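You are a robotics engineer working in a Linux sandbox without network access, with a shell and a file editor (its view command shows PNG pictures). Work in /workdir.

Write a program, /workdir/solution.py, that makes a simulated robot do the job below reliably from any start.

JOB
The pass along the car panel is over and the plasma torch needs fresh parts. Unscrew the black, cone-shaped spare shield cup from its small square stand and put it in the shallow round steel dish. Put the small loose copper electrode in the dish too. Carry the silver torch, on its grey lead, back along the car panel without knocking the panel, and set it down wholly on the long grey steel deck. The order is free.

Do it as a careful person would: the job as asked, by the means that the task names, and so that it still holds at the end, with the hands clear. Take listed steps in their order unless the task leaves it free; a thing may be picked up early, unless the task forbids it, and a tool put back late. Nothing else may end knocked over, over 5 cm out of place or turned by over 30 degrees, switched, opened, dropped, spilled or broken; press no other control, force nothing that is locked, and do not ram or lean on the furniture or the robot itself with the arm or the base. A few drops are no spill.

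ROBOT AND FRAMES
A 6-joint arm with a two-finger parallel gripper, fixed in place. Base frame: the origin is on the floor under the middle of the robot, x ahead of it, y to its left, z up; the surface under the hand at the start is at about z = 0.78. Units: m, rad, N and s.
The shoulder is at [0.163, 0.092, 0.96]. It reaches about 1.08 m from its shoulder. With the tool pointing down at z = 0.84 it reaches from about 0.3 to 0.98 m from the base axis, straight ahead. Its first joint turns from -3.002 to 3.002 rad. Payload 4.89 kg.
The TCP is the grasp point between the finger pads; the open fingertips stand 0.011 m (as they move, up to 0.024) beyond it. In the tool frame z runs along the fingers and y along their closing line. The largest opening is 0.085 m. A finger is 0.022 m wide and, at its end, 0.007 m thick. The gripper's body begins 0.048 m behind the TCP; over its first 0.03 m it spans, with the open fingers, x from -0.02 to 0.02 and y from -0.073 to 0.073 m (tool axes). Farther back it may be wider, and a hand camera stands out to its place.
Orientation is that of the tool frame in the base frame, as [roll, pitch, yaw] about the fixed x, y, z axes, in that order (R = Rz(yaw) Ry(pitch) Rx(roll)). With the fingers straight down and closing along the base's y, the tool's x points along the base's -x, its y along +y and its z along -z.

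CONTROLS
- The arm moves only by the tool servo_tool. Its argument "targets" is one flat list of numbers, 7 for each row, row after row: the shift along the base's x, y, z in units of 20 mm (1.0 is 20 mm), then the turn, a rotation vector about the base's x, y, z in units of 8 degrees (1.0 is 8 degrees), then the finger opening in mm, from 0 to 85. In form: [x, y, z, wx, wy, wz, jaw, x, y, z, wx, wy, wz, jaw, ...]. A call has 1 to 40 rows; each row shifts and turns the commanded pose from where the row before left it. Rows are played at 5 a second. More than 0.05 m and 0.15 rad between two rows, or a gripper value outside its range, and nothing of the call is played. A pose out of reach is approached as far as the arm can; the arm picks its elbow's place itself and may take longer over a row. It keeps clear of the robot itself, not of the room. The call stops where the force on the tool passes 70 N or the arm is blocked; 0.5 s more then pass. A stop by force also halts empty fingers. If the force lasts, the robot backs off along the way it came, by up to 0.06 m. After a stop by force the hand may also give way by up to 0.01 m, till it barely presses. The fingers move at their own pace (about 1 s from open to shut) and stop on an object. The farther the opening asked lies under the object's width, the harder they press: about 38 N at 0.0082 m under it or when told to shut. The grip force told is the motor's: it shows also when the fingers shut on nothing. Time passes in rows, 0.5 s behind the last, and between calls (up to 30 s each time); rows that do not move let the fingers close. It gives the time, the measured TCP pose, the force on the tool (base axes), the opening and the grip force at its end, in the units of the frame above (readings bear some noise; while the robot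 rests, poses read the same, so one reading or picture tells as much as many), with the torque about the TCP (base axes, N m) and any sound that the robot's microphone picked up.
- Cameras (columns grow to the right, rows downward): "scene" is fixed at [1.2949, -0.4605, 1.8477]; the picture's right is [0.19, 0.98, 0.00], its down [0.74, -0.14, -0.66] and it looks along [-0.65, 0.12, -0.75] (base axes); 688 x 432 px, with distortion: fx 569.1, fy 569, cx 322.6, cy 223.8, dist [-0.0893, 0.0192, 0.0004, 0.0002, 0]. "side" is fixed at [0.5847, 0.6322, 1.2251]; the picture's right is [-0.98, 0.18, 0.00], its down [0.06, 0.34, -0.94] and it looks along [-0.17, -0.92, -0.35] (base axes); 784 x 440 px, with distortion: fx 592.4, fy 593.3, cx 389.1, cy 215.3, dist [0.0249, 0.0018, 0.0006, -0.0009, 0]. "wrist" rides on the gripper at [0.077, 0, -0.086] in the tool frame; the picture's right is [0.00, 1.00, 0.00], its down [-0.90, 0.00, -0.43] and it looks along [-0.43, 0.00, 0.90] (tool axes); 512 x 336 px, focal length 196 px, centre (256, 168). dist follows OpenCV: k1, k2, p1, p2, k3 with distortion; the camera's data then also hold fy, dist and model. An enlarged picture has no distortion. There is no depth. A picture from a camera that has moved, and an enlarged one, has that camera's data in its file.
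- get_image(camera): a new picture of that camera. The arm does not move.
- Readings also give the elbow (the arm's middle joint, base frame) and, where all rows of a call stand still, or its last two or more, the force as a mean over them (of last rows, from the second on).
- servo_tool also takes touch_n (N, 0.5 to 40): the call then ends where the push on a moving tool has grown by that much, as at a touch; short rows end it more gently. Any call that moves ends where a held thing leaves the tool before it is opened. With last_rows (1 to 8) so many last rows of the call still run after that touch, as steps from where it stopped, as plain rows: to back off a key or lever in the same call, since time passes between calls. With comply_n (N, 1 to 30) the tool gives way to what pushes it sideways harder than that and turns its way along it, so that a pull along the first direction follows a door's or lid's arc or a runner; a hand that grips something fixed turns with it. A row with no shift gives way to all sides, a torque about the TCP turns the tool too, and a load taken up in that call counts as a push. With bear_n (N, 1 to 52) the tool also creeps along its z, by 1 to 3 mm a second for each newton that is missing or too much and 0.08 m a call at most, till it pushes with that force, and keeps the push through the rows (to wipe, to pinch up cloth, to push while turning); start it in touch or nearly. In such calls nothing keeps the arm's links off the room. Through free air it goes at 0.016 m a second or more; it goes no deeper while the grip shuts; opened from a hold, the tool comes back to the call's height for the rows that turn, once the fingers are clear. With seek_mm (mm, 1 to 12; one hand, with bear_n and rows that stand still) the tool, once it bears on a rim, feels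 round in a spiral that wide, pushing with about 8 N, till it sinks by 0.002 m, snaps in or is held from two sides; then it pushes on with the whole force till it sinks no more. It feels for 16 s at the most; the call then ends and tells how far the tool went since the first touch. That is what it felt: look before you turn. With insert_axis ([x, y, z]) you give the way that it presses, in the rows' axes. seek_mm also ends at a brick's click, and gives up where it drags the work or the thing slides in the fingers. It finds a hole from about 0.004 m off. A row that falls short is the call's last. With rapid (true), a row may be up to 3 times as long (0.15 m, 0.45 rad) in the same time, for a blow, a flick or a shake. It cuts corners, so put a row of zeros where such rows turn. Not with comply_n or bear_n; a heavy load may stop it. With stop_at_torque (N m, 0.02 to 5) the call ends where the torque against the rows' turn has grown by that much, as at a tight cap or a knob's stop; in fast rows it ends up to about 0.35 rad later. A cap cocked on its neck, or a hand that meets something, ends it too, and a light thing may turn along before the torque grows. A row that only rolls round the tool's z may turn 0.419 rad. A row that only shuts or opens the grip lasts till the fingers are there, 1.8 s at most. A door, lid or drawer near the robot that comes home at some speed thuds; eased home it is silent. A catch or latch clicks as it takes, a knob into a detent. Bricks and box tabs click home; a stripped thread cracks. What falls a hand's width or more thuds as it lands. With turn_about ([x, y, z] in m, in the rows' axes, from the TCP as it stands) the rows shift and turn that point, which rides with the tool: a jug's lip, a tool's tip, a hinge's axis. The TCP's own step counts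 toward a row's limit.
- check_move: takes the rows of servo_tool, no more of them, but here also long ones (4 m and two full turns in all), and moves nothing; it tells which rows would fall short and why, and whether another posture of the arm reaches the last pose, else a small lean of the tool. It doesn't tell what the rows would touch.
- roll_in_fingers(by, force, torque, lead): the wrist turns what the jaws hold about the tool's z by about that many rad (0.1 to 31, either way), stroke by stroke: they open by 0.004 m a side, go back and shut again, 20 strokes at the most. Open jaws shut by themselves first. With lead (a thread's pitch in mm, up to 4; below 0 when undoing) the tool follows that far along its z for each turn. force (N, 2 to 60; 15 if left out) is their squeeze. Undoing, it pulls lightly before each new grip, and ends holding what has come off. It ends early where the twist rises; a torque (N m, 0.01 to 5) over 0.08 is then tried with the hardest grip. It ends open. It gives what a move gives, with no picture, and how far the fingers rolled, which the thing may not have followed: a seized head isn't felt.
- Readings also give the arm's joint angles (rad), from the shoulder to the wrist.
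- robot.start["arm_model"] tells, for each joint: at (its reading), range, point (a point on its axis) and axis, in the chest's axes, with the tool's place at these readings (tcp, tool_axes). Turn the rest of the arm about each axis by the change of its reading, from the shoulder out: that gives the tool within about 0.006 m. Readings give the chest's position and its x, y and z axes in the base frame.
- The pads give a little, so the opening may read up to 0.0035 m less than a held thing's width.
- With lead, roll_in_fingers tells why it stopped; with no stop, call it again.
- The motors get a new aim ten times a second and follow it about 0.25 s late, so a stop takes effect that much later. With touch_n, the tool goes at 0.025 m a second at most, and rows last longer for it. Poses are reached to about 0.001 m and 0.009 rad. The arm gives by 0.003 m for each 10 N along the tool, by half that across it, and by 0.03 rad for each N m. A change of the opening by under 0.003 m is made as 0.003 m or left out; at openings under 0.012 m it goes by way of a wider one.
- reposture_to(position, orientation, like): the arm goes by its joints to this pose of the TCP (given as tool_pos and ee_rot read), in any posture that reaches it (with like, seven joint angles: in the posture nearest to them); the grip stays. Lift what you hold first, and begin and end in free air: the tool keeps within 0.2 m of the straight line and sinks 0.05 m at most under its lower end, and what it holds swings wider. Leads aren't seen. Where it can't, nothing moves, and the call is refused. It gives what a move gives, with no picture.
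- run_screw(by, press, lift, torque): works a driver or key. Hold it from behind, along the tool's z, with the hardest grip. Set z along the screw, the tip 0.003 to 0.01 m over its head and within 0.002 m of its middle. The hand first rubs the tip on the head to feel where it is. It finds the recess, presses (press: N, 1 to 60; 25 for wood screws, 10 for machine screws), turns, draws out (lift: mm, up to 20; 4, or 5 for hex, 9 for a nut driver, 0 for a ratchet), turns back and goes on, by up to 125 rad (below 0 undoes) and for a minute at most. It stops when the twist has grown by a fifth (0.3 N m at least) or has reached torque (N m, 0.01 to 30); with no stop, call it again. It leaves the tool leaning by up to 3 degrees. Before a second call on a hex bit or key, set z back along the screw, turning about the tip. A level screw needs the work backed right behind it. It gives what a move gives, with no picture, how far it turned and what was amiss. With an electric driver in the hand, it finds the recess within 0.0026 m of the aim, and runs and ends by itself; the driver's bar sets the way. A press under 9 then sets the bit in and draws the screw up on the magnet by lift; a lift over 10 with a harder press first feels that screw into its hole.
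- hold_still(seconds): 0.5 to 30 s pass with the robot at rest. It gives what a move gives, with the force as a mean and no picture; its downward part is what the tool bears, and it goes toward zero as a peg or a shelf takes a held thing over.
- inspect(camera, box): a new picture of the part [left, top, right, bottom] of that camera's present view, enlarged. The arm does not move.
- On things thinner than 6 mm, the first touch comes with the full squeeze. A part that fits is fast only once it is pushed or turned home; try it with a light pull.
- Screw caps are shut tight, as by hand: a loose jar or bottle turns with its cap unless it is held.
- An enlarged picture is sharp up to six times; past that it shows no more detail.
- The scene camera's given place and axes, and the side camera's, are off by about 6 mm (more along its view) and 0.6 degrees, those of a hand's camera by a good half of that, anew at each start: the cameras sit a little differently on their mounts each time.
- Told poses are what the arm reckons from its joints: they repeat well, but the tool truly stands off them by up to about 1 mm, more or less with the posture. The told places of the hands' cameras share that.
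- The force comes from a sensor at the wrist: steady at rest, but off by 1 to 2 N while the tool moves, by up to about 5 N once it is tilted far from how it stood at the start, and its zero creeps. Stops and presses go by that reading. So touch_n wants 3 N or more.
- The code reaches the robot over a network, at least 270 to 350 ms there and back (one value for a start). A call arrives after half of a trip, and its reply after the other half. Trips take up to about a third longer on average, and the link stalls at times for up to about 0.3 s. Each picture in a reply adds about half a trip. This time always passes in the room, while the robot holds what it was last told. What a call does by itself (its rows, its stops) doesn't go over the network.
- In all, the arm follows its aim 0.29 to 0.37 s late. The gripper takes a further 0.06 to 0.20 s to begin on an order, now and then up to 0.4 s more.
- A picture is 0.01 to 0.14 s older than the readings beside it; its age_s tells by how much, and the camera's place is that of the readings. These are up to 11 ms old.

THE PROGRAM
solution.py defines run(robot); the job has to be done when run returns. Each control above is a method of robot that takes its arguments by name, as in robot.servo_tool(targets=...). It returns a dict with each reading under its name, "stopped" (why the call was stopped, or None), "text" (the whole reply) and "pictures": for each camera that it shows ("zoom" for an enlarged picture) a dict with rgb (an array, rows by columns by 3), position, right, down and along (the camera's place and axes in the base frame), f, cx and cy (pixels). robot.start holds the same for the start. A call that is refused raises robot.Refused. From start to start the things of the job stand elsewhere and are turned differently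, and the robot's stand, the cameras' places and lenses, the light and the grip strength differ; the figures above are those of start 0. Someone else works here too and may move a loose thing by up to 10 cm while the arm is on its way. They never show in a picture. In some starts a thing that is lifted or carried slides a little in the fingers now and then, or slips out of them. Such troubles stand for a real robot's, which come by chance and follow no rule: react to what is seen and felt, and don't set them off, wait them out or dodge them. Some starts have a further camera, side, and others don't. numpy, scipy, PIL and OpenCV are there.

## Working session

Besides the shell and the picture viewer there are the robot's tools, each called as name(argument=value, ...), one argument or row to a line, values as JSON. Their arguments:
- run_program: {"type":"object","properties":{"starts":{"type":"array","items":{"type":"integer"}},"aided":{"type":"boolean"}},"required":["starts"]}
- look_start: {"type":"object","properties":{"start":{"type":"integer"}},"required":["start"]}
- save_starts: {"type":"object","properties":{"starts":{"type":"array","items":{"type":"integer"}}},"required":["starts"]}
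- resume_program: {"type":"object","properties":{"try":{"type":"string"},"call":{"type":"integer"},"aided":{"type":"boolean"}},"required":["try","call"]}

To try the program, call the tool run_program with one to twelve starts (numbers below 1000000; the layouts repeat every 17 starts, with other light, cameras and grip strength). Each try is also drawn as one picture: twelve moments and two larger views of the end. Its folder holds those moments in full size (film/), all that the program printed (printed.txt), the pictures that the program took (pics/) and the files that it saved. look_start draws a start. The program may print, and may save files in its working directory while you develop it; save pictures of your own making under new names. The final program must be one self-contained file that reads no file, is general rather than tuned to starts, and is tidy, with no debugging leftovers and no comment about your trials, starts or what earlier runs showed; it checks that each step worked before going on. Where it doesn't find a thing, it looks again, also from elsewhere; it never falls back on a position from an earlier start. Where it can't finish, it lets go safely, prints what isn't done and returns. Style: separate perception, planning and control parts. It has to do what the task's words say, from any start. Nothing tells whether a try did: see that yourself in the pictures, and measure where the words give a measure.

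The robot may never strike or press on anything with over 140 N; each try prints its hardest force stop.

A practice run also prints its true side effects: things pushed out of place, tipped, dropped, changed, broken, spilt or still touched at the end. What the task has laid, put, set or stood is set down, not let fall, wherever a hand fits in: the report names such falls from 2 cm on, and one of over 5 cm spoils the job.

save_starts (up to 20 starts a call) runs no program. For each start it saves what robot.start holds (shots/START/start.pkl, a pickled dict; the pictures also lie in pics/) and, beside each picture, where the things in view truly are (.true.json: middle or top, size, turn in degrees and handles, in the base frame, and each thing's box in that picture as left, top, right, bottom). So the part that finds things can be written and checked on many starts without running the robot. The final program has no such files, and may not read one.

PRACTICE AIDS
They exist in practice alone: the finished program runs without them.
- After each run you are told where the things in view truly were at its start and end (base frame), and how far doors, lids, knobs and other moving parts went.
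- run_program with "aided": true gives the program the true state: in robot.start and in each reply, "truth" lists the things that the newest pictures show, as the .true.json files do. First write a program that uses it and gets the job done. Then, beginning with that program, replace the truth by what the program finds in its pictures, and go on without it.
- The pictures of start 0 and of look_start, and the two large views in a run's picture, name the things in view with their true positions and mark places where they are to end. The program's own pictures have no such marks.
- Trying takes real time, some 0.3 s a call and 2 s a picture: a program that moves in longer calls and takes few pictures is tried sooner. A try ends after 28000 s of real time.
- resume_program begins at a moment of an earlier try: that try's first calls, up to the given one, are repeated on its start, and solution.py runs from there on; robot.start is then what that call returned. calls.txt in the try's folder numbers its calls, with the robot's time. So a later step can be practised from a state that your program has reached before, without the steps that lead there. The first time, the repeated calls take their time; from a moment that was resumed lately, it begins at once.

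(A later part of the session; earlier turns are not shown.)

```bash
cd /workdir; ls; ls runs | tail -30; wc -l src/*.py; cat dev/mk.sh
```

```text
dev
pics
runs
shots
solution.py
src
start0
016_start28
017_start0
017_start28
017_start4
018_start28
018_start34
018_start35
018_start36
018_start37
018_start38
018_start39
018_start40
018_start41
018_start42
018_start43
018_start45
019_start0
019_start1
019_start10
019_start13
019_start2
019_start4
019_start5
019_start7
020_start0
020_start12
020_start16
020_start2
020_start3
020_start7
   66 src/a_head.py
  121 src/b_view.py
  113 src/c_deck.py
  138 src/d_outline.py
  169 src/e_parts.py
  123 src/f_scene.py
  219 src/g_plan.py
  130 src/h_arm.py
  468 src/i_job.py
 1547 total
#!/bin/bash
cd /workdir; cat src/[a-z]_*.py > solution.py; for f in "$@"; do cat dev/$f.py >> solution.py; done; python3 -c "import solution" && rm -rf __pycache__; wc -l solution.py
```

```bash
cd /workdir; cat src/a_head.py src/b_view.py src/c_deck.py src/d_outline.py
```

```text
"""Unscrew the spare shield cup, put it and the electrode in the dish, and bring the torch to the deck."""
import itertools
from dataclasses import dataclass
from functools import cached_property

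import cv2
import numpy as np
from scipy.optimize import minimize
from scipy.spatial.transform import Rotation

# ---------------------------------------------------------------------------------------------
# Shapes of the things and of the hand (m)
# ---------------------------------------------------------------------------------------------
UP = np.array([0.0, 0.0, 1.0])
DECK_Z, DECK_WIDTH, DECK_LENGTH = 0.78, 0.39, 0.9  # the length is that of the part in use
DISH_RIM_R, DISH_RIM_Z = 0.074, DECK_Z + 0.04
DISH_FLOOR_R, DISH_FLOOR_Z = 0.0635, DECK_Z + 0.013
STAND_SIDE, STAND_TOP_Z, STAND_PEG_Z = 0.07, DECK_Z + 0.022, DECK_Z + 0.034
CUP_R, CUP_SKIRT, CUP_NECK, CUP_HEIGHT = 0.025, 0.02, 0.064, 0.075
CUP_NECK_R, CUP_TIP_R = 0.0088, 0.0043
ELECTRODE_R, ELECTRODE_LENGTH = 0.006, 0.024
# The torch is measured from the middle of the grip block on its post, forward along its barrel.
BLOCK_LENGTH, BLOCK_WIDTH, BLOCK_TOP_Z = 0.044, 0.036, DECK_Z + 0.182
POST_LENGTH, POST_WIDTH = 0.031, 0.022
TORCH_R, BARREL_R, BARREL_Z = 0.0295, 0.023, DECK_Z + 0.029
TORCH_REAR, SILVER_REAR, SILVER_FRONT, TORCH_NOSE = -0.09, -0.017, 0.102, 0.171
FINGER_WIDTH, FINGERTIP, PALM = 0.022, 0.024, 0.048


class Setback(Exception):
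    """A step did not work; the text tells what was seen or felt."""


class NoRoom(Setback):
    """No pose of the hand fits."""


class Missing(Setback):
    """A thing was looked for everywhere and not seen."""


class Collision(Exception):
    """The hand ran into something where the way was thought free."""


def direction(angle):
    """Level unit vector at this angle from the base's x."""
    return np.array([np.cos(angle), np.sin(angle), 0.0])


def bearing(vector):
    return float(np.arctan2(vector[1], vector[0]))


def wrap(angle, period=2 * np.pi):
    return (angle + period / 2) % period - period / 2


def at_height(point, z):
    return np.array([point[0], point[1], z])


def level_distance(a, b):
    return float(np.hypot(a[0] - b[0], a[1] - b[1]))


# ---------------------------------------------------------------------------------------------
# Perception: pictures
# ---------------------------------------------------------------------------------------------
def sample(image, pixels):
    """The image's values at a two-dimensional array of pixels."""
    pixels = pixels.astype(np.float32)
    return cv2.remap(image, pixels[..., 0], pixels[..., 1], cv2.INTER_LINEAR, borderMode=cv2.BORDER_REPLICATE)


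class Grid:
    """A level raster about a centre; its columns run along `angle`, its rows a quarter turn on."""

    def __init__(self, centre, half, step, angle=0.0):
        self.centre, self.step, self.angle = at_height(centre, 0.0), step, angle
        self.axes = np.array([direction(angle), direction(angle + np.pi / 2)])
        self.middle = np.round(np.broadcast_to(half, 2) / step).astype(int)
        self.xs, self.ys = (np.arange(-n, n + 1) * step for n in self.middle)
        self.shape = (len(self.ys), len(self.xs))

    def points(self, z):
        return self.centre + self.xs[None, :, None] * self.axes[0] + self.ys[:, None, None] * self.axes[1] + z * UP

    def point(self, column, row, z=0.0):
        return self.centre + (np.array([column, row]) - self.middle) * self.step @ self.axes + z * UP

    def cells(self, points):
        """Column and row, with fractions, of points in the base frame."""
        return (np.asarray(points) - self.centre) @ self.axes.T / self.step + self.middle


class View:
    """One picture with its camera.

    `hand` gives the downward slopes of the view from which on the hand hides it, at the sides and in
    the middle, and the sideways slope at which that middle ends.
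    """

    def __init__(self, picture, hand=None):
        self.position = np.array(picture["position"], float)
        self.axes = np.array([picture["right"], picture["down"], picture["along"]], float)
        self.focal = np.array([picture["f"], picture.get("fy", picture["f"])], float)
        self.centre = np.array([picture["cx"], picture["cy"]], float) - 0.5
        self.dist = np.array(picture.get("dist", np.zeros(5)), float)
        self.hand = hand
        rgb = np.asarray(picture["rgb"], np.float32)
        self.size = np.array(rgb.shape[1::-1])
        self.rgb = cv2.GaussianBlur(rgb * self._white_balance(rgb), (0, 0), 0.7)
        self.grey = self.rgb.mean(2)
        self.light = np.log(self.grey + 12)
        self._plans = {}

    @staticmethod
    def _white_balance(rgb):
        pixels = rgb[::3, ::3].reshape(-1, 3)
        pixels = pixels[(pixels.min(1) > 45) & (pixels.max(1) < 235)]
        if len(pixels) < 50:
            return np.ones(3, np.float32)
        return 1 / np.median(pixels / pixels.mean(1, keepdims=True), axis=0)

    def project(self, points):
        """Pixels of these points, and whether each is in the picture and not behind the hand."""
        local = (np.asarray(points, float) - self.position) @ self.axes.T
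        depth = np.maximum(local[..., 2], 1e-3)
        x, y = local[..., 0] / depth, local[..., 1] / depth
        r2 = x * x + y * y
        seen = (local[..., 2] > 0.02) & (r2 < 3.0)
        if self.dist.any():
            k1, k2, p1, p2, k3 = self.dist
            seen &= r2 < 1.2
            gain = 1 + r2 * (k1 + r2 * (k2 + r2 * k3))
            x, y = x * gain + 2 * p1 * x * y + p2 * (r2 + 2 * x * x), y * gain + p1 * (r2 + 2 * y * y) + 2 * p2 * x * y
        pixels = np.clip(np.stack([x, y], -1) * self.focal + self.centre, -1e4, 1e4)
        return pixels, seen & self.shows(pixels)

    def shows(self, pixels):
        inside = np.all((pixels >= 1) & (pixels <= self.size - 2), -1)
        if self.hand is None:
            return inside
        sides, middle, width = self.hand
        slopes = (pixels - self.centre) / self.focal
        return inside & (slopes[..., 1] < np.where(np.abs(slopes[..., 0]) < width, middle, sides))

    def on_level(self, pixels, z):
        """Where the rays through these pixels meet the level z."""
        matrix = np.array([[self.focal[0], 0, self.centre[0]], [0, self.focal[1], self.centre[1]], [0, 0, 1]])
        slopes = cv2.undistortPoints(np.asarray(pixels, float).reshape(-1, 1, 2), matrix, self.dist)[:, 0]
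        rays = slopes @ self.axes[:2] + self.axes[2]
        return self.position + rays * (z - self.position[2]) / np.minimum(rays[:, 2:], -1e-3)

    def pixel_size(self, point):
        return float(np.linalg.norm(point - self.position) / self.focal[0])

    def plan(self, image, grid, z):
        """An image of this view as seen from straight above on the level z, and where it is known."""
        pixels, seen = self.project(grid.points(z))
        shrink = grid.step / self.pixel_size(at_height(grid.centre, z))
        if shrink > 1.3:
            image = cv2.GaussianBlur(image, (0, 0), 0.4 * shrink)
        return sample(image, pixels), seen

    def slopes(self, grid, z):
        """Change of log brightness per cell of the plan, as complex numbers, and where it is known."""
        key = (grid, z)
        if key not in self._plans:
            light, seen = self.plan(self.light, grid, z)
            light = cv2.GaussianBlur(light, (0, 0), 0.7)
            slope = cv2.Sobel(light, cv2.CV_32F, 1, 0) / 8 + 1j * cv2.Sobel(light, cv2.CV_32F, 0, 1) / 8
            seen = cv2.erode(seen.astype(np.uint8), np.ones((3, 3), np.uint8)).astype(bool)
            self._plans[key] = (slope * seen, seen)
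        return self._plans[key]

    @cached_property
    def copper(self):
        """0 to 1 for each pixel: orange, but not the yellow of brass."""
        red, green, blue = (self.rgb[..., i] for i in range(3))
        warmth = (red - blue) / (red + blue + 25)
        redness = (red - green) / np.maximum(red - blue, 1)
        bright = np.clip((red - 0.45 * np.median(self.grey)) / 15, 0, 1)
        return np.clip((warmth - 0.10) / 0.10, 0, 1) * np.clip((redness - 0.30) / 0.15, 0, 1) * bright


# ---------------------------------------------------------------------------------------------
# Perception: the deck
# ---------------------------------------------------------------------------------------------
@dataclass
class Deck:
    """The deck's top. `end` is the middle of the end by the robot; `angle` runs from there along it."""
    end: np.ndarray
    angle: float

    @property
    def along(self):
        return direction(self.angle)

    @property
    def across(self):
        return direction(self.angle + np.pi / 2)

    def point(self, along, across, z=DECK_Z):
        return at_height(self.end + along * self.along + across * self.across, z)

    def margin(self, points):
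        """How far inside the deck's edges these points are."""
        offset = np.asarray(points) - self.end
        along, across = offset @ self.along, offset @ self.across
        return np.minimum(np.minimum(along, DECK_LENGTH - along), DECK_WIDTH / 2 - np.abs(across))


def plain_grey(views, grid):
    """From -1 to 1 for each cell at deck height: how plain and grey the views find it (0: unseen)."""
    total, count = np.zeros(grid.shape), np.zeros(grid.shape)
    for view in views:
        slope, seen = view.slopes(grid, DECK_Z)
        colour, _ = view.plan(view.rgb, grid, DECK_Z)
        rough = cv2.blur((np.abs(slope) > 0.045).astype(np.float32), (7, 7))
        tint = cv2.blur(np.ptp(colour, axis=2) / (colour.mean(2) + 20), (5, 5))
        total += seen * np.where((rough < 0.08) & (tint < 0.13), 1.0, -1.5)
        count += seen
    return np.clip(total / np.maximum(count, 1), -1, 1).astype(np.float32)


def level_edges(views, grid):
    """Edges at deck height as complex numbers up to 1: positive across the grid's x, negative along it."""
    slopes, seen = zip(*(view.slopes(grid, DECK_Z) for view in views))
    return sum(slope ** 2 / (np.abs(slope) ** 2 + 0.025 ** 2) for slope in slopes) / np.maximum(sum(seen), 1)


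def find_deck(views):
    """The plain grey strip between two long straight edges that are the deck's width apart, or None."""
    grid = Grid([0.55, 0.0], 0.9, 0.006)
    plain, edges = (np.pad(plan[1:-1, 1:-1], 1) for plan in (plain_grey(views, grid), level_edges(views, grid)))
    half, length = round(DECK_WIDTH / 2 / grid.step), round(0.7 / grid.step)
    best, deck = 0.25, None
    for angle in np.radians(np.arange(180)):
        turned = Grid(grid.centre, 0.9, grid.step, angle)
        cells = grid.cells(turned.points(0.0))
        inside = cv2.blur(sample(plain, cells), (length, 2 * half - 5))
        parallel = np.maximum(-(edges * np.exp(-2j * angle)).real - 0.7 * np.abs(edges), 0) / 0.3
        lines = cv2.blur(sample(parallel.astype(np.float32), cells), (length, 1))
        lines = cv2.dilate(lines - cv2.blur(lines, (1, 15)), np.ones((3, 1)))
        scores = (inside > 0.1) * (np.minimum(np.roll(lines, half, 0), np.roll(lines, -half, 0)) + 0.2 * inside)
        if scores.max() > best:
            middle = turned.point(*np.unravel_index(scores.argmax(), scores.shape)[::-1])
            outward = bearing(middle) + wrap(angle - bearing(middle), np.pi)
            best, deck = scores.max(), Deck(middle - 0.5 * direction(outward), outward)
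    return deck and fit_deck_edges(views, deck)


def fit_deck_edges(views, deck):
    """The deck, shifted and turned onto the long edges and the end that the views show."""
    fits = []
    for angle in deck.angle + np.radians(np.arange(-3, 3.1, 0.5)):
        grid = Grid(deck.point(0.3, 0), (0.6, DECK_WIDTH / 2 + 0.04), 0.003, angle)
        edges, width = level_edges(views, grid).real, round(DECK_WIDTH / grid.step)
        rows = np.convolve(-edges[:, np.abs(grid.xs - 0.1) < 0.37].mean(1), [1, 2, 1], "same")
        pairs = rows[:-width] + rows[width:]
        row = int(pairs.argmax())
        column = int(edges[row + 3:row + width - 2, grid.xs < -0.05].mean(0).argmax())
        fits.append((pairs[row], Deck(grid.point(column, row + width / 2), angle)))
    return max(fits, key=lambda fit: fit[0])[1]


def stands_out(view, grid, on_deck):
    """Where a view differs from the deck's smooth shading, and where it shows the deck's level."""
    light, seen = view.plan(view.light, grid, DECK_Z)
    colour, _ = view.plan(view.rgb, grid, DECK_Z)
    seen &= on_deck
    x, y = np.meshgrid(grid.xs, grid.ys)
    terms = np.stack([x ** i * y ** j for i in range(4) for j in range(4 - i)], -1)
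    rest = light - np.median(light[seen]) if seen.any() else light
    for limit in (0.5, 0.35, 0.25):
        plain = seen & (np.abs(rest) < limit)
        rest = light - terms @ np.linalg.lstsq(terms[plain], light[plain], rcond=None)[0]
    return (np.abs(rest) > 0.25) | (np.ptp(colour, axis=2) > 0.3 * (colour.mean(2) + 20)), seen


def find_clutter(views, deck, known):
    """Discs (x, y, radius, top) over whatever stands on the deck apart from the known discs."""
    grid = Grid(deck.point(DECK_LENGTH / 2, 0), (DECK_LENGTH / 2, DECK_WIDTH / 2), 0.005, deck.angle)
    points = grid.points(DECK_Z)
    on_deck = deck.margin(points) > 0.012
    odd, count = np.zeros(grid.shape), np.zeros(grid.shape)
    for view in views:
        differs, seen = stands_out(view, grid, on_deck)
        odd, count = odd + (differs & seen), count + seen
    taken = odd > 0.6 * count
    for x, y, radius in known:
        taken &= np.hypot(points[..., 0] - x, points[..., 1] - y) > radius
    taken = cv2.morphologyEx(taken.astype(np.uint8), cv2.MORPH_CLOSE, np.ones((3, 3), np.uint8))
    _, labels, stats, _ = cv2.connectedComponentsWithStats(taken)
    taken &= stats[labels, cv2.CC_STAT_AREA] >= 10
    bulky = cv2.dilate(cv2.erode(taken, np.ones((5, 5), np.uint8)), np.ones((9, 9), np.uint8))
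    sizes = np.where(bulky[taken > 0, None], [0.01, DECK_Z + 0.07], [0.003, DECK_Z + 0.02])
    return np.column_stack([points[taken > 0, :2], sizes])


# ---------------------------------------------------------------------------------------------
# Perception: things known by their level outlines (dish, stand, torch)
# ---------------------------------------------------------------------------------------------
COPPER, STEP, EDGE = 0, 1, 2


@dataclass
class Outline:
    """Points at the height z in a thing's own frame, with normals, as complex numbers.

    `kind` is what shows there: an EDGE, a STEP to brighter along the normal, or COPPER.
    """
    points: np.ndarray
    normals: np.ndarray
    z: float
    kind: int

    @classmethod
    def circle(cls, radius, z):
        normals = np.exp(1j * np.arange(0, 2 * np.pi, 0.002 / radius))
        return cls(radius * normals, normals, z, EDGE)

    @classmethod
    def mirrored(cls, lines, z, kind):
        """Lines through corners (x, y), brighter on their right, and their mirror images about the x axis."""
        pairs = [(complex(*a), complex(*b)) for corners in lines for a, b in zip(corners, corners[1:])]
        points = [np.linspace(a, b, max(2, int(abs(b - a) / 0.002))) for a, b in pairs]
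        normals = np.concatenate([np.full(len(p), -1j * (b - a) / abs(b - a)) for p, (a, b) in zip(points, pairs)])
        points = np.concatenate(points)
        return cls(np.append(points, points.conj()), np.append(normals, normals.conj()), z, kind)

    def evidence(self, view, grid):
        slope, known = view.slopes(grid, self.z)
        if self.kind == COPPER:
            return known * cv2.dilate(view.plan(view.copper, grid, self.z)[0], np.ones((3, 3))) + 0j, known
        return (slope / np.hypot(np.abs(slope), 0.04)) ** self.kind, known

    def kernels(self, step, turn):
        """The outline drawn in cells: the evidence it expects, and its bare weight."""
        cells = self.points * np.exp(1j * turn) / step
        half = int(np.abs(cells).max()) + 2
        x, y = cells.real + half, cells.imag + half
        expected, bare = np.zeros((2 * half + 1,) * 2, complex), np.zeros((2 * half + 1,) * 2)
        for column, row in itertools.product((x.astype(int), x.astype(int) + 1), (y.astype(int), y.astype(int) + 1)):
            share = (1 - np.abs(x - column)) * (1 - np.abs(y - row)) / len(cells)
            np.add.at(expected, (row, column), share * (self.normals * np.exp(1j * turn)) ** self.kind)
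            np.add.at(bare, (row, column), share)
        return expected, bare


@dataclass
class Sighting:
    centre: np.ndarray
    angle: float
    score: float


def correlate(image, kernel):
    return cv2.filter2D(image.astype(np.float32), -1, kernel.astype(np.float32), borderType=cv2.BORDER_CONSTANT)


def outline_scores(views, outline, grid, angles):
    """For each angle and cell: how well the views bear the outline out, up to 1."""
    evidence, seen = (sum(maps) for maps in zip(*(outline.evidence(view, grid) for view in views)))
    scores = []
    for angle in angles:
        expected, bare = outline.kernels(grid.step, angle - grid.angle)
        agreement = correlate(evidence.real, expected.real) + correlate(evidence.imag, expected.imag)
        scores.append(agreement / np.maximum(correlate(seen, bare), 0.3 + 0.4 * len(views)))
    return np.array(scores)


def match(views, outlines, near, reach, angles=(0.0,), step=0.003, allowed=None):
    """The best place and angle for the outlines within `reach` of `near`."""
    size = max(np.abs(outline.points).max() for outline in outlines)
    grid = Grid(near, reach + size + 3 * step, step)
    inside = np.hypot(*np.meshgrid(grid.xs, grid.ys)) <= reach
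    if allowed:
        inside &= allowed(grid.points(DECK_Z))
    scores = sum(outline_scores(views, outline, grid, angles) for outline in outlines) / len(outlines)
    scores = np.where(inside, scores, -1)
    index, row, column = np.unravel_index(scores.argmax(), scores.shape)
    return Sighting(grid.point(column, row), float(angles[index]), float(scores.max()))


def box_corners(rear, front, width):
    return [(rear, 0), (rear, width / 2), (front, width / 2), (front, 0)]


def handle_outlines(z):
    """The bright tops of the torch's grip block and of its post."""
    rear, front = -BLOCK_LENGTH / 2, BLOCK_LENGTH / 2
    block = box_corners(rear, front, BLOCK_WIDTH)[:3] + [(front, POST_WIDTH / 2)]
    post = box_corners(front, front + POST_LENGTH, POST_WIDTH)[1:]
    return [Outline.mirrored([block], z, STEP), Outline.mirrored([post], z, STEP)]


DISH_OUTLINES = [Outline.circle(DISH_RIM_R, DISH_RIM_Z), Outline.circle(DISH_FLOOR_R, DISH_FLOOR_Z)]
STAND_OUTLINES = [Outline.mirrored([box_corners(-STAND_SIDE / 2, STAND_SIDE / 2, STAND_SIDE)], STAND_TOP_Z, EDGE)]
BARREL_OUTLINES = [
    Outline.mirrored([[(SILVER_REAR, BARREL_R), (SILVER_FRONT, BARREL_R)]], BARREL_Z, STEP),
    Outline.mirrored([[(SILVER_REAR, 0), (SILVER_REAR, 0.017)], [(SILVER_FRONT, 0.017), (SILVER_FRONT, 0)]],
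                     BARREL_Z + 0.015, STEP),
    Outline.mirrored([[(TORCH_NOSE - 0.007, 0.002), (TORCH_NOSE, 0.002)]], BARREL_Z, COPPER)]


def find_dish(views, deck, near, reach):
    rough = match(views, DISH_OUTLINES, near, reach, allowed=lambda points: deck.margin(points) > 0)
    if rough.score < 0.38:
        return None
    return match(views, DISH_OUTLINES, rough.centre, 0.005, step=0.0015)


def find_stand(views, near, reach):
    rough = match(views, STAND_OUTLINES, near, reach, np.radians(np.arange(0, 90, 6)))
    if rough.score < 0.45:
        return None
    return match(views, STAND_OUTLINES, rough.centre, 0.005, rough.angle + np.radians(np.arange(-4, 5, 2)), 0.0015)


def find_torch(views, near, reach):
    """The upright torch: the middle of its grip block, and the way its nose points."""
    outlines = handle_outlines(BLOCK_TOP_Z) + BARREL_OUTLINES
    rough = match(views, outlines, near, reach, np.radians(np.arange(0, 360, 4)), 0.004)
    if rough.score < 0.42:
        return None
    return match(views, outlines, rough.centre, 0.008, rough.angle + np.radians(np.arange(-4, 4.1, 1)), 0.002)


def find_block(view, near, angle, heights):
    """The top of the torch's grip block close to `near`, at that one of the heights at which it fits best."""
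    fits = []
    for z in heights:
        fit = match([view], handle_outlines(z), near, 0.018, angle + np.radians([-4, 0, 4]), 0.001)
        fits.append(Sighting(at_height(fit.centre, z), fit.angle, fit.score))
    return max((fit for fit in fits if fit.score > 0.55), key=lambda fit: fit.score, default=None)
```

```bash
cd /workdir; cat src/e_parts.py src/f_scene.py
```

```text
# ---------------------------------------------------------------------------------------------
# Perception: the cup and the electrode
# ---------------------------------------------------------------------------------------------
@dataclass
class Cup:
    mouth: np.ndarray
    axis: np.ndarray
    score: float = 0.0

    BODY = ((0.0, CUP_R), (CUP_SKIRT, CUP_R), (CUP_NECK, CUP_NECK_R))
    TIP = ((CUP_NECK, CUP_NECK_R), (CUP_HEIGHT, CUP_TIP_R))

    @classmethod
    def lying(cls, centre, angle, floor):
        """On its cone's side, with the tip toward `angle`."""
        slant = np.arctan2(CUP_R - CUP_NECK_R, CUP_NECK - CUP_SKIRT)
        axis = np.cos(slant) * direction(angle) - np.sin(slant) * UP
        return cls(at_height(centre, floor + CUP_R * np.cos(slant)) - CUP_SKIRT * axis, axis)

    @property
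    def upright(self):
        return self.axis[2] > 0.9

    @property
    def centre(self):
        return self.mouth + 0.4 * CUP_HEIGHT * self.axis

    def silhouette(self, view, profile):
        """The convex outline, in pixels, of rings of the cup given by height and radius."""
        first = np.cross(self.axis, [1.0, 0.0, 0.0] if self.upright else UP)
        first /= np.linalg.norm(first)
        turns = np.linspace(0, 2 * np.pi, 40, endpoint=False)[:, None]
        ring = np.cos(turns) * first + np.sin(turns) * np.cross(self.axis, first)
        points = np.concatenate([self.mouth + height * self.axis + radius * ring for height, radius in profile])
        return cv2.convexHull(view.project(points)[0].astype(np.float32))[:, 0]


def edge_contrast(view, image, polygon, blur):
    """At the visible points all round a convex polygon: the image just outside less the image just inside."""
    closed = np.vstack([polygon, polygon[:1]])
    run = np.concatenate([[0], np.cumsum(np.linalg.norm(np.diff(closed, axis=0), axis=1))])
    marks = np.linspace(0, run[-1], 60, endpoint=False)
    points = np.stack([np.interp(marks, run, closed[:, i]) for i in (0, 1)], 1)
    tangents = np.roll(points, -1, 0) - np.roll(points, 1, 0)
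    normals = tangents[:, ::-1] * [1, -1] / (np.linalg.norm(tangents, axis=1, keepdims=True) + 1e-9)
    values = sample(image, points + np.array([0.33, 0.67, 1.0, -0.33, -0.67, -1.0])[:, None, None] * blur * normals)
    return (values[:3].mean(0) - values[3:].mean(0))[view.shows(points)]


def cup_score(views, cup, blur):
    """Up to 1: a dark cone against lighter ground, and a copper tip."""
    body, tip = [], []
    for view in views:
        if view.project(cup.centre)[1]:
            pixels = max(2.0, blur / view.pixel_size(cup.centre))
            body.extend(np.tanh(edge_contrast(view, view.light, cup.silhouette(view, Cup.BODY), pixels) / 0.5))
            tip.extend(-edge_contrast(view, view.copper, cup.silhouette(view, Cup.TIP), pixels))
    return (0.65 * np.sum(body) + 0.35 * np.sum(tip)) / max(len(body), 20 + 25 * len(views))


def settle_cup(views, cup, floor, blur):
    """The cup, moved (and turned, if it lies) to where it fits the views best."""
    def moved(x):
        if cup.upright:
            place = cup.mouth + [x[0] * blur, x[1] * blur, 0]
            return Cup(at_height(place, cup.mouth[2]), UP)
        place = cup.mouth + CUP_SKIRT * cup.axis + [x[0] * blur, x[1] * blur, 0]
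        return Cup.lying(place, bearing(cup.axis) + 30 * x[2] * blur, floor(cup.centre))

    size = 2 if cup.upright else 3
    fit = minimize(lambda x: -cup_score(views, moved(x), blur), np.zeros(size), method="Nelder-Mead",
                   options={"initial_simplex": np.vstack([np.zeros(size), np.eye(size)]), "xatol": 0.03, "fatol": 1})
    best = moved(fit.x)
    best.score = -fit.fun
    return best


def darkness(view, deck, grid):
    """From 0 to 1 for each pixel: how much darker it is than the deck."""
    grey, seen = view.plan(view.grey, grid, DECK_Z)
    on_deck = grey[seen & (deck.margin(grid.points(DECK_Z)) > 0)]
    return np.clip(1 - view.grey / np.percentile(on_deck if on_deck.size > 50 else view.grey, 65), 0, 1)


def spots(views, images, grid, z, size, allowed, least):
    """Up to five places at the height z where the views' images, blurred by `size`, are highest."""
    plans, seen = zip(*(view.plan(image, grid, z) for view, image in zip(views, images)))
    mean = np.sum(np.multiply(plans, seen), 0) / np.maximum(np.sum(seen, 0), 1)
    mean = allowed * cv2.GaussianBlur(mean, (0, 0), size / grid.step)
    peaks = np.argwhere((mean == cv2.dilate(mean, np.ones((7, 7), np.uint8))) & (mean > least))
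    return [grid.point(column, row) for row, column in sorted(peaks, key=lambda p: -mean[tuple(p)])[:5]]


def swing_cup(views, pivot, along, floor):
    """The lying cup that fits best with the point this far along it from its skirt at `pivot`."""
    cups = [Cup.lying(pivot - along * direction(a), a, floor(pivot)) for a in np.radians(np.arange(0, 360, 12))]
    return max(cups, key=lambda cup: cup_score(views, cup, 0.006))


def is_black(views, dark, cup):
    """Whether the views, with their pictures of darkness, find the cup's body black."""
    values = []
    for view, image in zip(views, dark):
        polygon = cup.silhouette(view, Cup.BODY)
        pixels = polygon.mean(0) + np.array([0.2, 0.5, 0.8])[:, None, None] * (polygon - polygon.mean(0))
        values.extend(sample(image, pixels)[view.shows(pixels)])
    return bool(values) and np.median(values) > 0.48


def find_cup(views, deck, near, reach, floor, loose):
    """The cup, standing or, if it is loose, lying on the height that `floor` gives for its place; or None."""
    grid = Grid(near, reach + 0.05, 0.004)
    distance, margin = np.hypot(*np.meshgrid(grid.xs, grid.ys)), deck.margin(grid.points(DECK_Z))
    on_deck, beside = (distance < reach) & (margin > 0.01), (distance < reach + 0.04) & (margin > -0.11)
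    dark, copper = [darkness(view, deck, grid) for view in views], [view.copper for view in views]
    guesses = [Cup(at_height(spot, floor(spot)), UP)
               for spot in spots(views, dark, grid, DECK_Z + 0.03, 0.008, on_deck, 0.3)]
    if loose:
        guesses += [swing_cup(views, spot, 0.006, floor)
                    for spot in spots(views, dark, grid, DECK_Z + 0.025, 0.016, on_deck, 0.25)]
        guesses += [swing_cup(views, spot, 0.046, floor)
                    for spot in spots(views, copper, grid, DECK_Z + 0.012, 0.003, beside, 0.05)]
    cups = [settle_cup(views, settle_cup(views, cup, floor, 0.008 if cup.upright else 0.006), floor, 0.002)
            for cup in guesses]
    if loose:
        cups = [cup for cup in cups if is_black(views, dark, cup)
                and deck.margin(cup.centre) > (0.0 if cup.upright else -0.08)]
    return max((cup for cup in cups if cup.score > 0.3), key=lambda cup: cup.score, default=None)


def copper_pieces(view, floor, cups):
    """Copper patches of about the electrode's size, apart from the copper of these (cup, margin) pairs."""
    mask = (view.copper > 0.35).astype(np.uint8)
    for cup, margin in cups:
        if (cup.centre - view.position) @ view.axes[2] > CUP_HEIGHT:
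            wider = ((CUP_NECK - 0.6 * margin, CUP_NECK_R + margin), (CUP_HEIGHT + 0.6 * margin, CUP_TIP_R + margin))
            for profile in (wider, Cup.BODY):
                cv2.fillConvexPoly(mask, np.round(cup.silhouette(view, profile)).astype(np.int32), 0)
    bridge = int(np.clip(0.005 * view.focal[0] / (view.position[2] - DECK_Z), 2, 30)) | 1
    mask = cv2.morphologyEx(mask, cv2.MORPH_CLOSE, np.ones((bridge, bridge), np.uint8))
    pieces = []
    for contour in cv2.findContours(mask, cv2.RETR_EXTERNAL, cv2.CHAIN_APPROX_SIMPLE)[0]:
        corners = (contour + np.array([[0.5, 0.5], [0.5, -0.5], [-0.5, 0.5], [-0.5, -0.5]])).reshape(-1, 2)
        hull = cv2.convexHull(corners.astype(np.float32))[:, 0]
        if cv2.contourArea(hull) < 5 or not view.shows(hull.mean(0)):
            continue
        z = floor(view.on_level(hull.mean(0), DECK_Z + 2 * ELECTRODE_R)[0]) + ELECTRODE_R
        shape = cv2.moments((view.on_level(hull, z)[:, :2] * 1000).astype(np.float32))
        size = shape["m00"] / (2e6 * ELECTRODE_R * ELECTRODE_LENGTH)
        if 0.15 < size < 2.5:
            centre = np.array([shape["m10"] / shape["m00"] / 1000, shape["m01"] / shape["m00"] / 1000, z])
            angle = np.arctan2(2 * shape["mu11"], shape["mu20"] - shape["mu02"]) / 2
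            pieces.append(Sighting(centre, float(angle), min(size, 1 / size)))
    return pieces


def find_electrode(views, pieces):
    """Of (view, copper piece) pairs, the piece that the views agree on, as the nearest view shows it."""
    best = None
    for _, piece in pieces:
        alike = {view: other for view, other in pieces if level_distance(piece.centre, other.centre) < 0.02}
        witnesses = sum(bool(view.project(piece.centre)[1]) for view in views)
        score = sum(other.score for other in alike.values()) / max(witnesses, (len(views) + 1) / 2)
        if best is None or score > best.score:
            nearest = alike[min(alike, key=lambda view: view.pixel_size(piece.centre) / alike[view].score)]
            best = Sighting(nearest.centre, nearest.angle, score)
    return best


# ---------------------------------------------------------------------------------------------
# Perception: what is known of the things
# ---------------------------------------------------------------------------------------------
class Scene:
    """The latest sighting of each thing. The see_ methods update one and tell whether it was seen."""

    def __init__(self, deck):
        self.deck = deck
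        self.dish = self.stand = self.cup = self.electrode = self.torch = None
        self.cup_screwed_on = True
        self.clutter = np.zeros((0, 4))

    def floor(self, point):
        """The height on which a thing rests at this place."""
        if self.dish and level_distance(point, self.dish.centre) < DISH_RIM_R:
            return DISH_FLOOR_Z
        if self.stand and level_distance(point, self.stand.centre) < STAND_SIDE / 2:
            return STAND_TOP_Z
        return DECK_Z

    def _find_cup(self, views, near, reach):
        if self.cup_screwed_on:
            return find_cup(views, self.deck, near, reach, lambda point: STAND_TOP_Z, loose=False)
        cups = [find_cup([view], self.deck, near, reach, self.floor, loose=True) for view in views]
        cups = [cup for cup in cups if cup and (reach < 0.1 or cup.score > 0.38)
                and not (self.torch and level_distance(cup.centre, self._torch_cup().centre) < 0.04)]
        return max(cups, key=lambda cup: cup.score, default=None)

    def _torch_cup(self):
        """The torch's own shield cup, which looks just like the spare one."""
        axis = direction(self.torch.angle)
        return Cup(at_height(self.torch.centre + (TORCH_NOSE - CUP_HEIGHT) * axis, BARREL_Z), axis)

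    def _area(self, thing, reach):
        if thing is None or reach is None:
            return self.deck.point(DECK_LENGTH / 2, 0), DECK_LENGTH / 2 + 0.05
        return thing.centre, reach

    def _keep(self, name, sighting):
        if sighting is not None:
            setattr(self, name, sighting)
        return sighting is not None

    def see_dish(self, views, reach=None):
        dish = find_dish(views, self.deck, *self._area(self.dish, reach))
        if dish and self.in_dish(self.electrode):
            self.electrode.centre += dish.centre - self.dish.centre
        return self._keep("dish", dish)

    def see_stand(self, views, reach):
        return self._keep("stand", find_stand(views, self.stand.centre, reach))

    def see_cup(self, views, reach=None):
        seen = self._keep("cup", self._find_cup(views, *self._area(self.cup, reach)))
        if seen and self.cup_screwed_on:
            self.stand = find_stand(views, self.cup.centre, 0.012) or Sighting(self.cup.centre, self.deck.angle, 0.0)
        return seen

    def cup_has_moved(self, view):
        cup = self._find_cup([view], self.cup.centre, 0.05)
        return bool(cup) and cup.upright == self.cup.upright and level_distance(cup.centre, self.cup.centre) > 0.018

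    def see_electrode(self, views, reach=None):
        cups = ([(self.cup, 0.007)] if self.cup else []) + ([(self._torch_cup(), 0.02)] if self.torch else [])
        near, reach = self._area(self.electrode, reach)
        pieces = [(view, piece) for view in views for piece in copper_pieces(view, self.floor, cups)
                  if level_distance(piece.centre, near) < reach and self._in_plain_sight(view, piece.centre)]
        return self._keep("electrode", find_electrode(views, pieces))

    def _in_plain_sight(self, view, point):
        """Whether the point is on the deck and is not seen by way of the dish's mirroring wall."""
        if self.dish:
            pixel = view.project(point)[0]
            rim, floor = (level_distance(view.on_level(pixel, z)[0], self.dish.centre)
                          for z in (DISH_RIM_Z, DISH_FLOOR_Z + ELECTRODE_R))
            if (rim < DISH_RIM_R) != (floor < DISH_FLOOR_R + 0.002):
                return False
        return self.deck.margin(point) > -0.01

    def see_torch(self, views, near, reach):
        return self._keep("torch", find_torch(views, near, reach))

    def see_clutter(self, views):
        things = ((self.dish, DISH_RIM_R + 0.018), (self.stand, STAND_SIDE), (self.electrode, ELECTRODE_LENGTH))
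        self.clutter = find_clutter(views, self.deck, [(*thing.centre[:2], r) for thing, r in things if thing])

    def cup_on_stand(self):
        return self.cup_screwed_on or self.cup.upright and level_distance(self.cup.centre, self.stand.centre) < 0.012

    def in_dish(self, thing):
        return bool(thing and self.dish) and level_distance(thing.centre, self.dish.centre) < DISH_FLOOR_R - 0.003

    def torch_points(self):
        """Points along the torch's barrel, from its rear to its nose."""
        return self.torch.centre + np.linspace(TORCH_REAR, TORCH_NOSE, 12)[:, None] * direction(self.torch.angle)

    def torch_on_deck(self):
        half_widths = np.linspace(TORCH_R, 0.01, 12)
        return bool(self.torch) and bool(np.all(self.deck.margin(self.torch_points()) > half_widths))

    def obstacles(self, *without):
        """Discs (x, y, radius, top) over the things, apart from the named ones."""
        def known(name):
            return None if name in without else getattr(self, name)

        discs = []
        if known("dish"):
            rim = [self.dish.centre + (DISH_RIM_R - 0.003) * direction(a) for a in np.radians(np.arange(0, 360, 6))]
            discs += [(*point[:2], 0.005, DISH_RIM_Z + 0.002) for point in rim]
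        if known("stand"):
            discs += [(*self.stand.centre[:2], 0.047, STAND_TOP_Z), (*self.stand.centre[:2], CUP_R, STAND_PEG_Z)]
        if known("cup"):
            for height, radius in ((CUP_SKIRT, CUP_R), (0.042, 0.02), (CUP_HEIGHT, 0.012)):
                point = self.cup.mouth + height * self.cup.axis
                discs.append((*point[:2], radius, point[2] + (0 if self.cup.upright else radius)))
        if known("electrode"):
            discs.append((*self.electrode.centre[:2], ELECTRODE_LENGTH / 2, self.electrode.centre[2] + ELECTRODE_R))
        if known("torch"):
            discs += [(*point[:2], TORCH_R, BARREL_Z + TORCH_R) for point in self.torch_points()]
            discs.append((*(self.torch.centre + 0.015 * direction(self.torch.angle))[:2], 0.042, BLOCK_TOP_Z))
        return np.vstack([self.clutter, np.reshape(discs, (-1, 4))])
```

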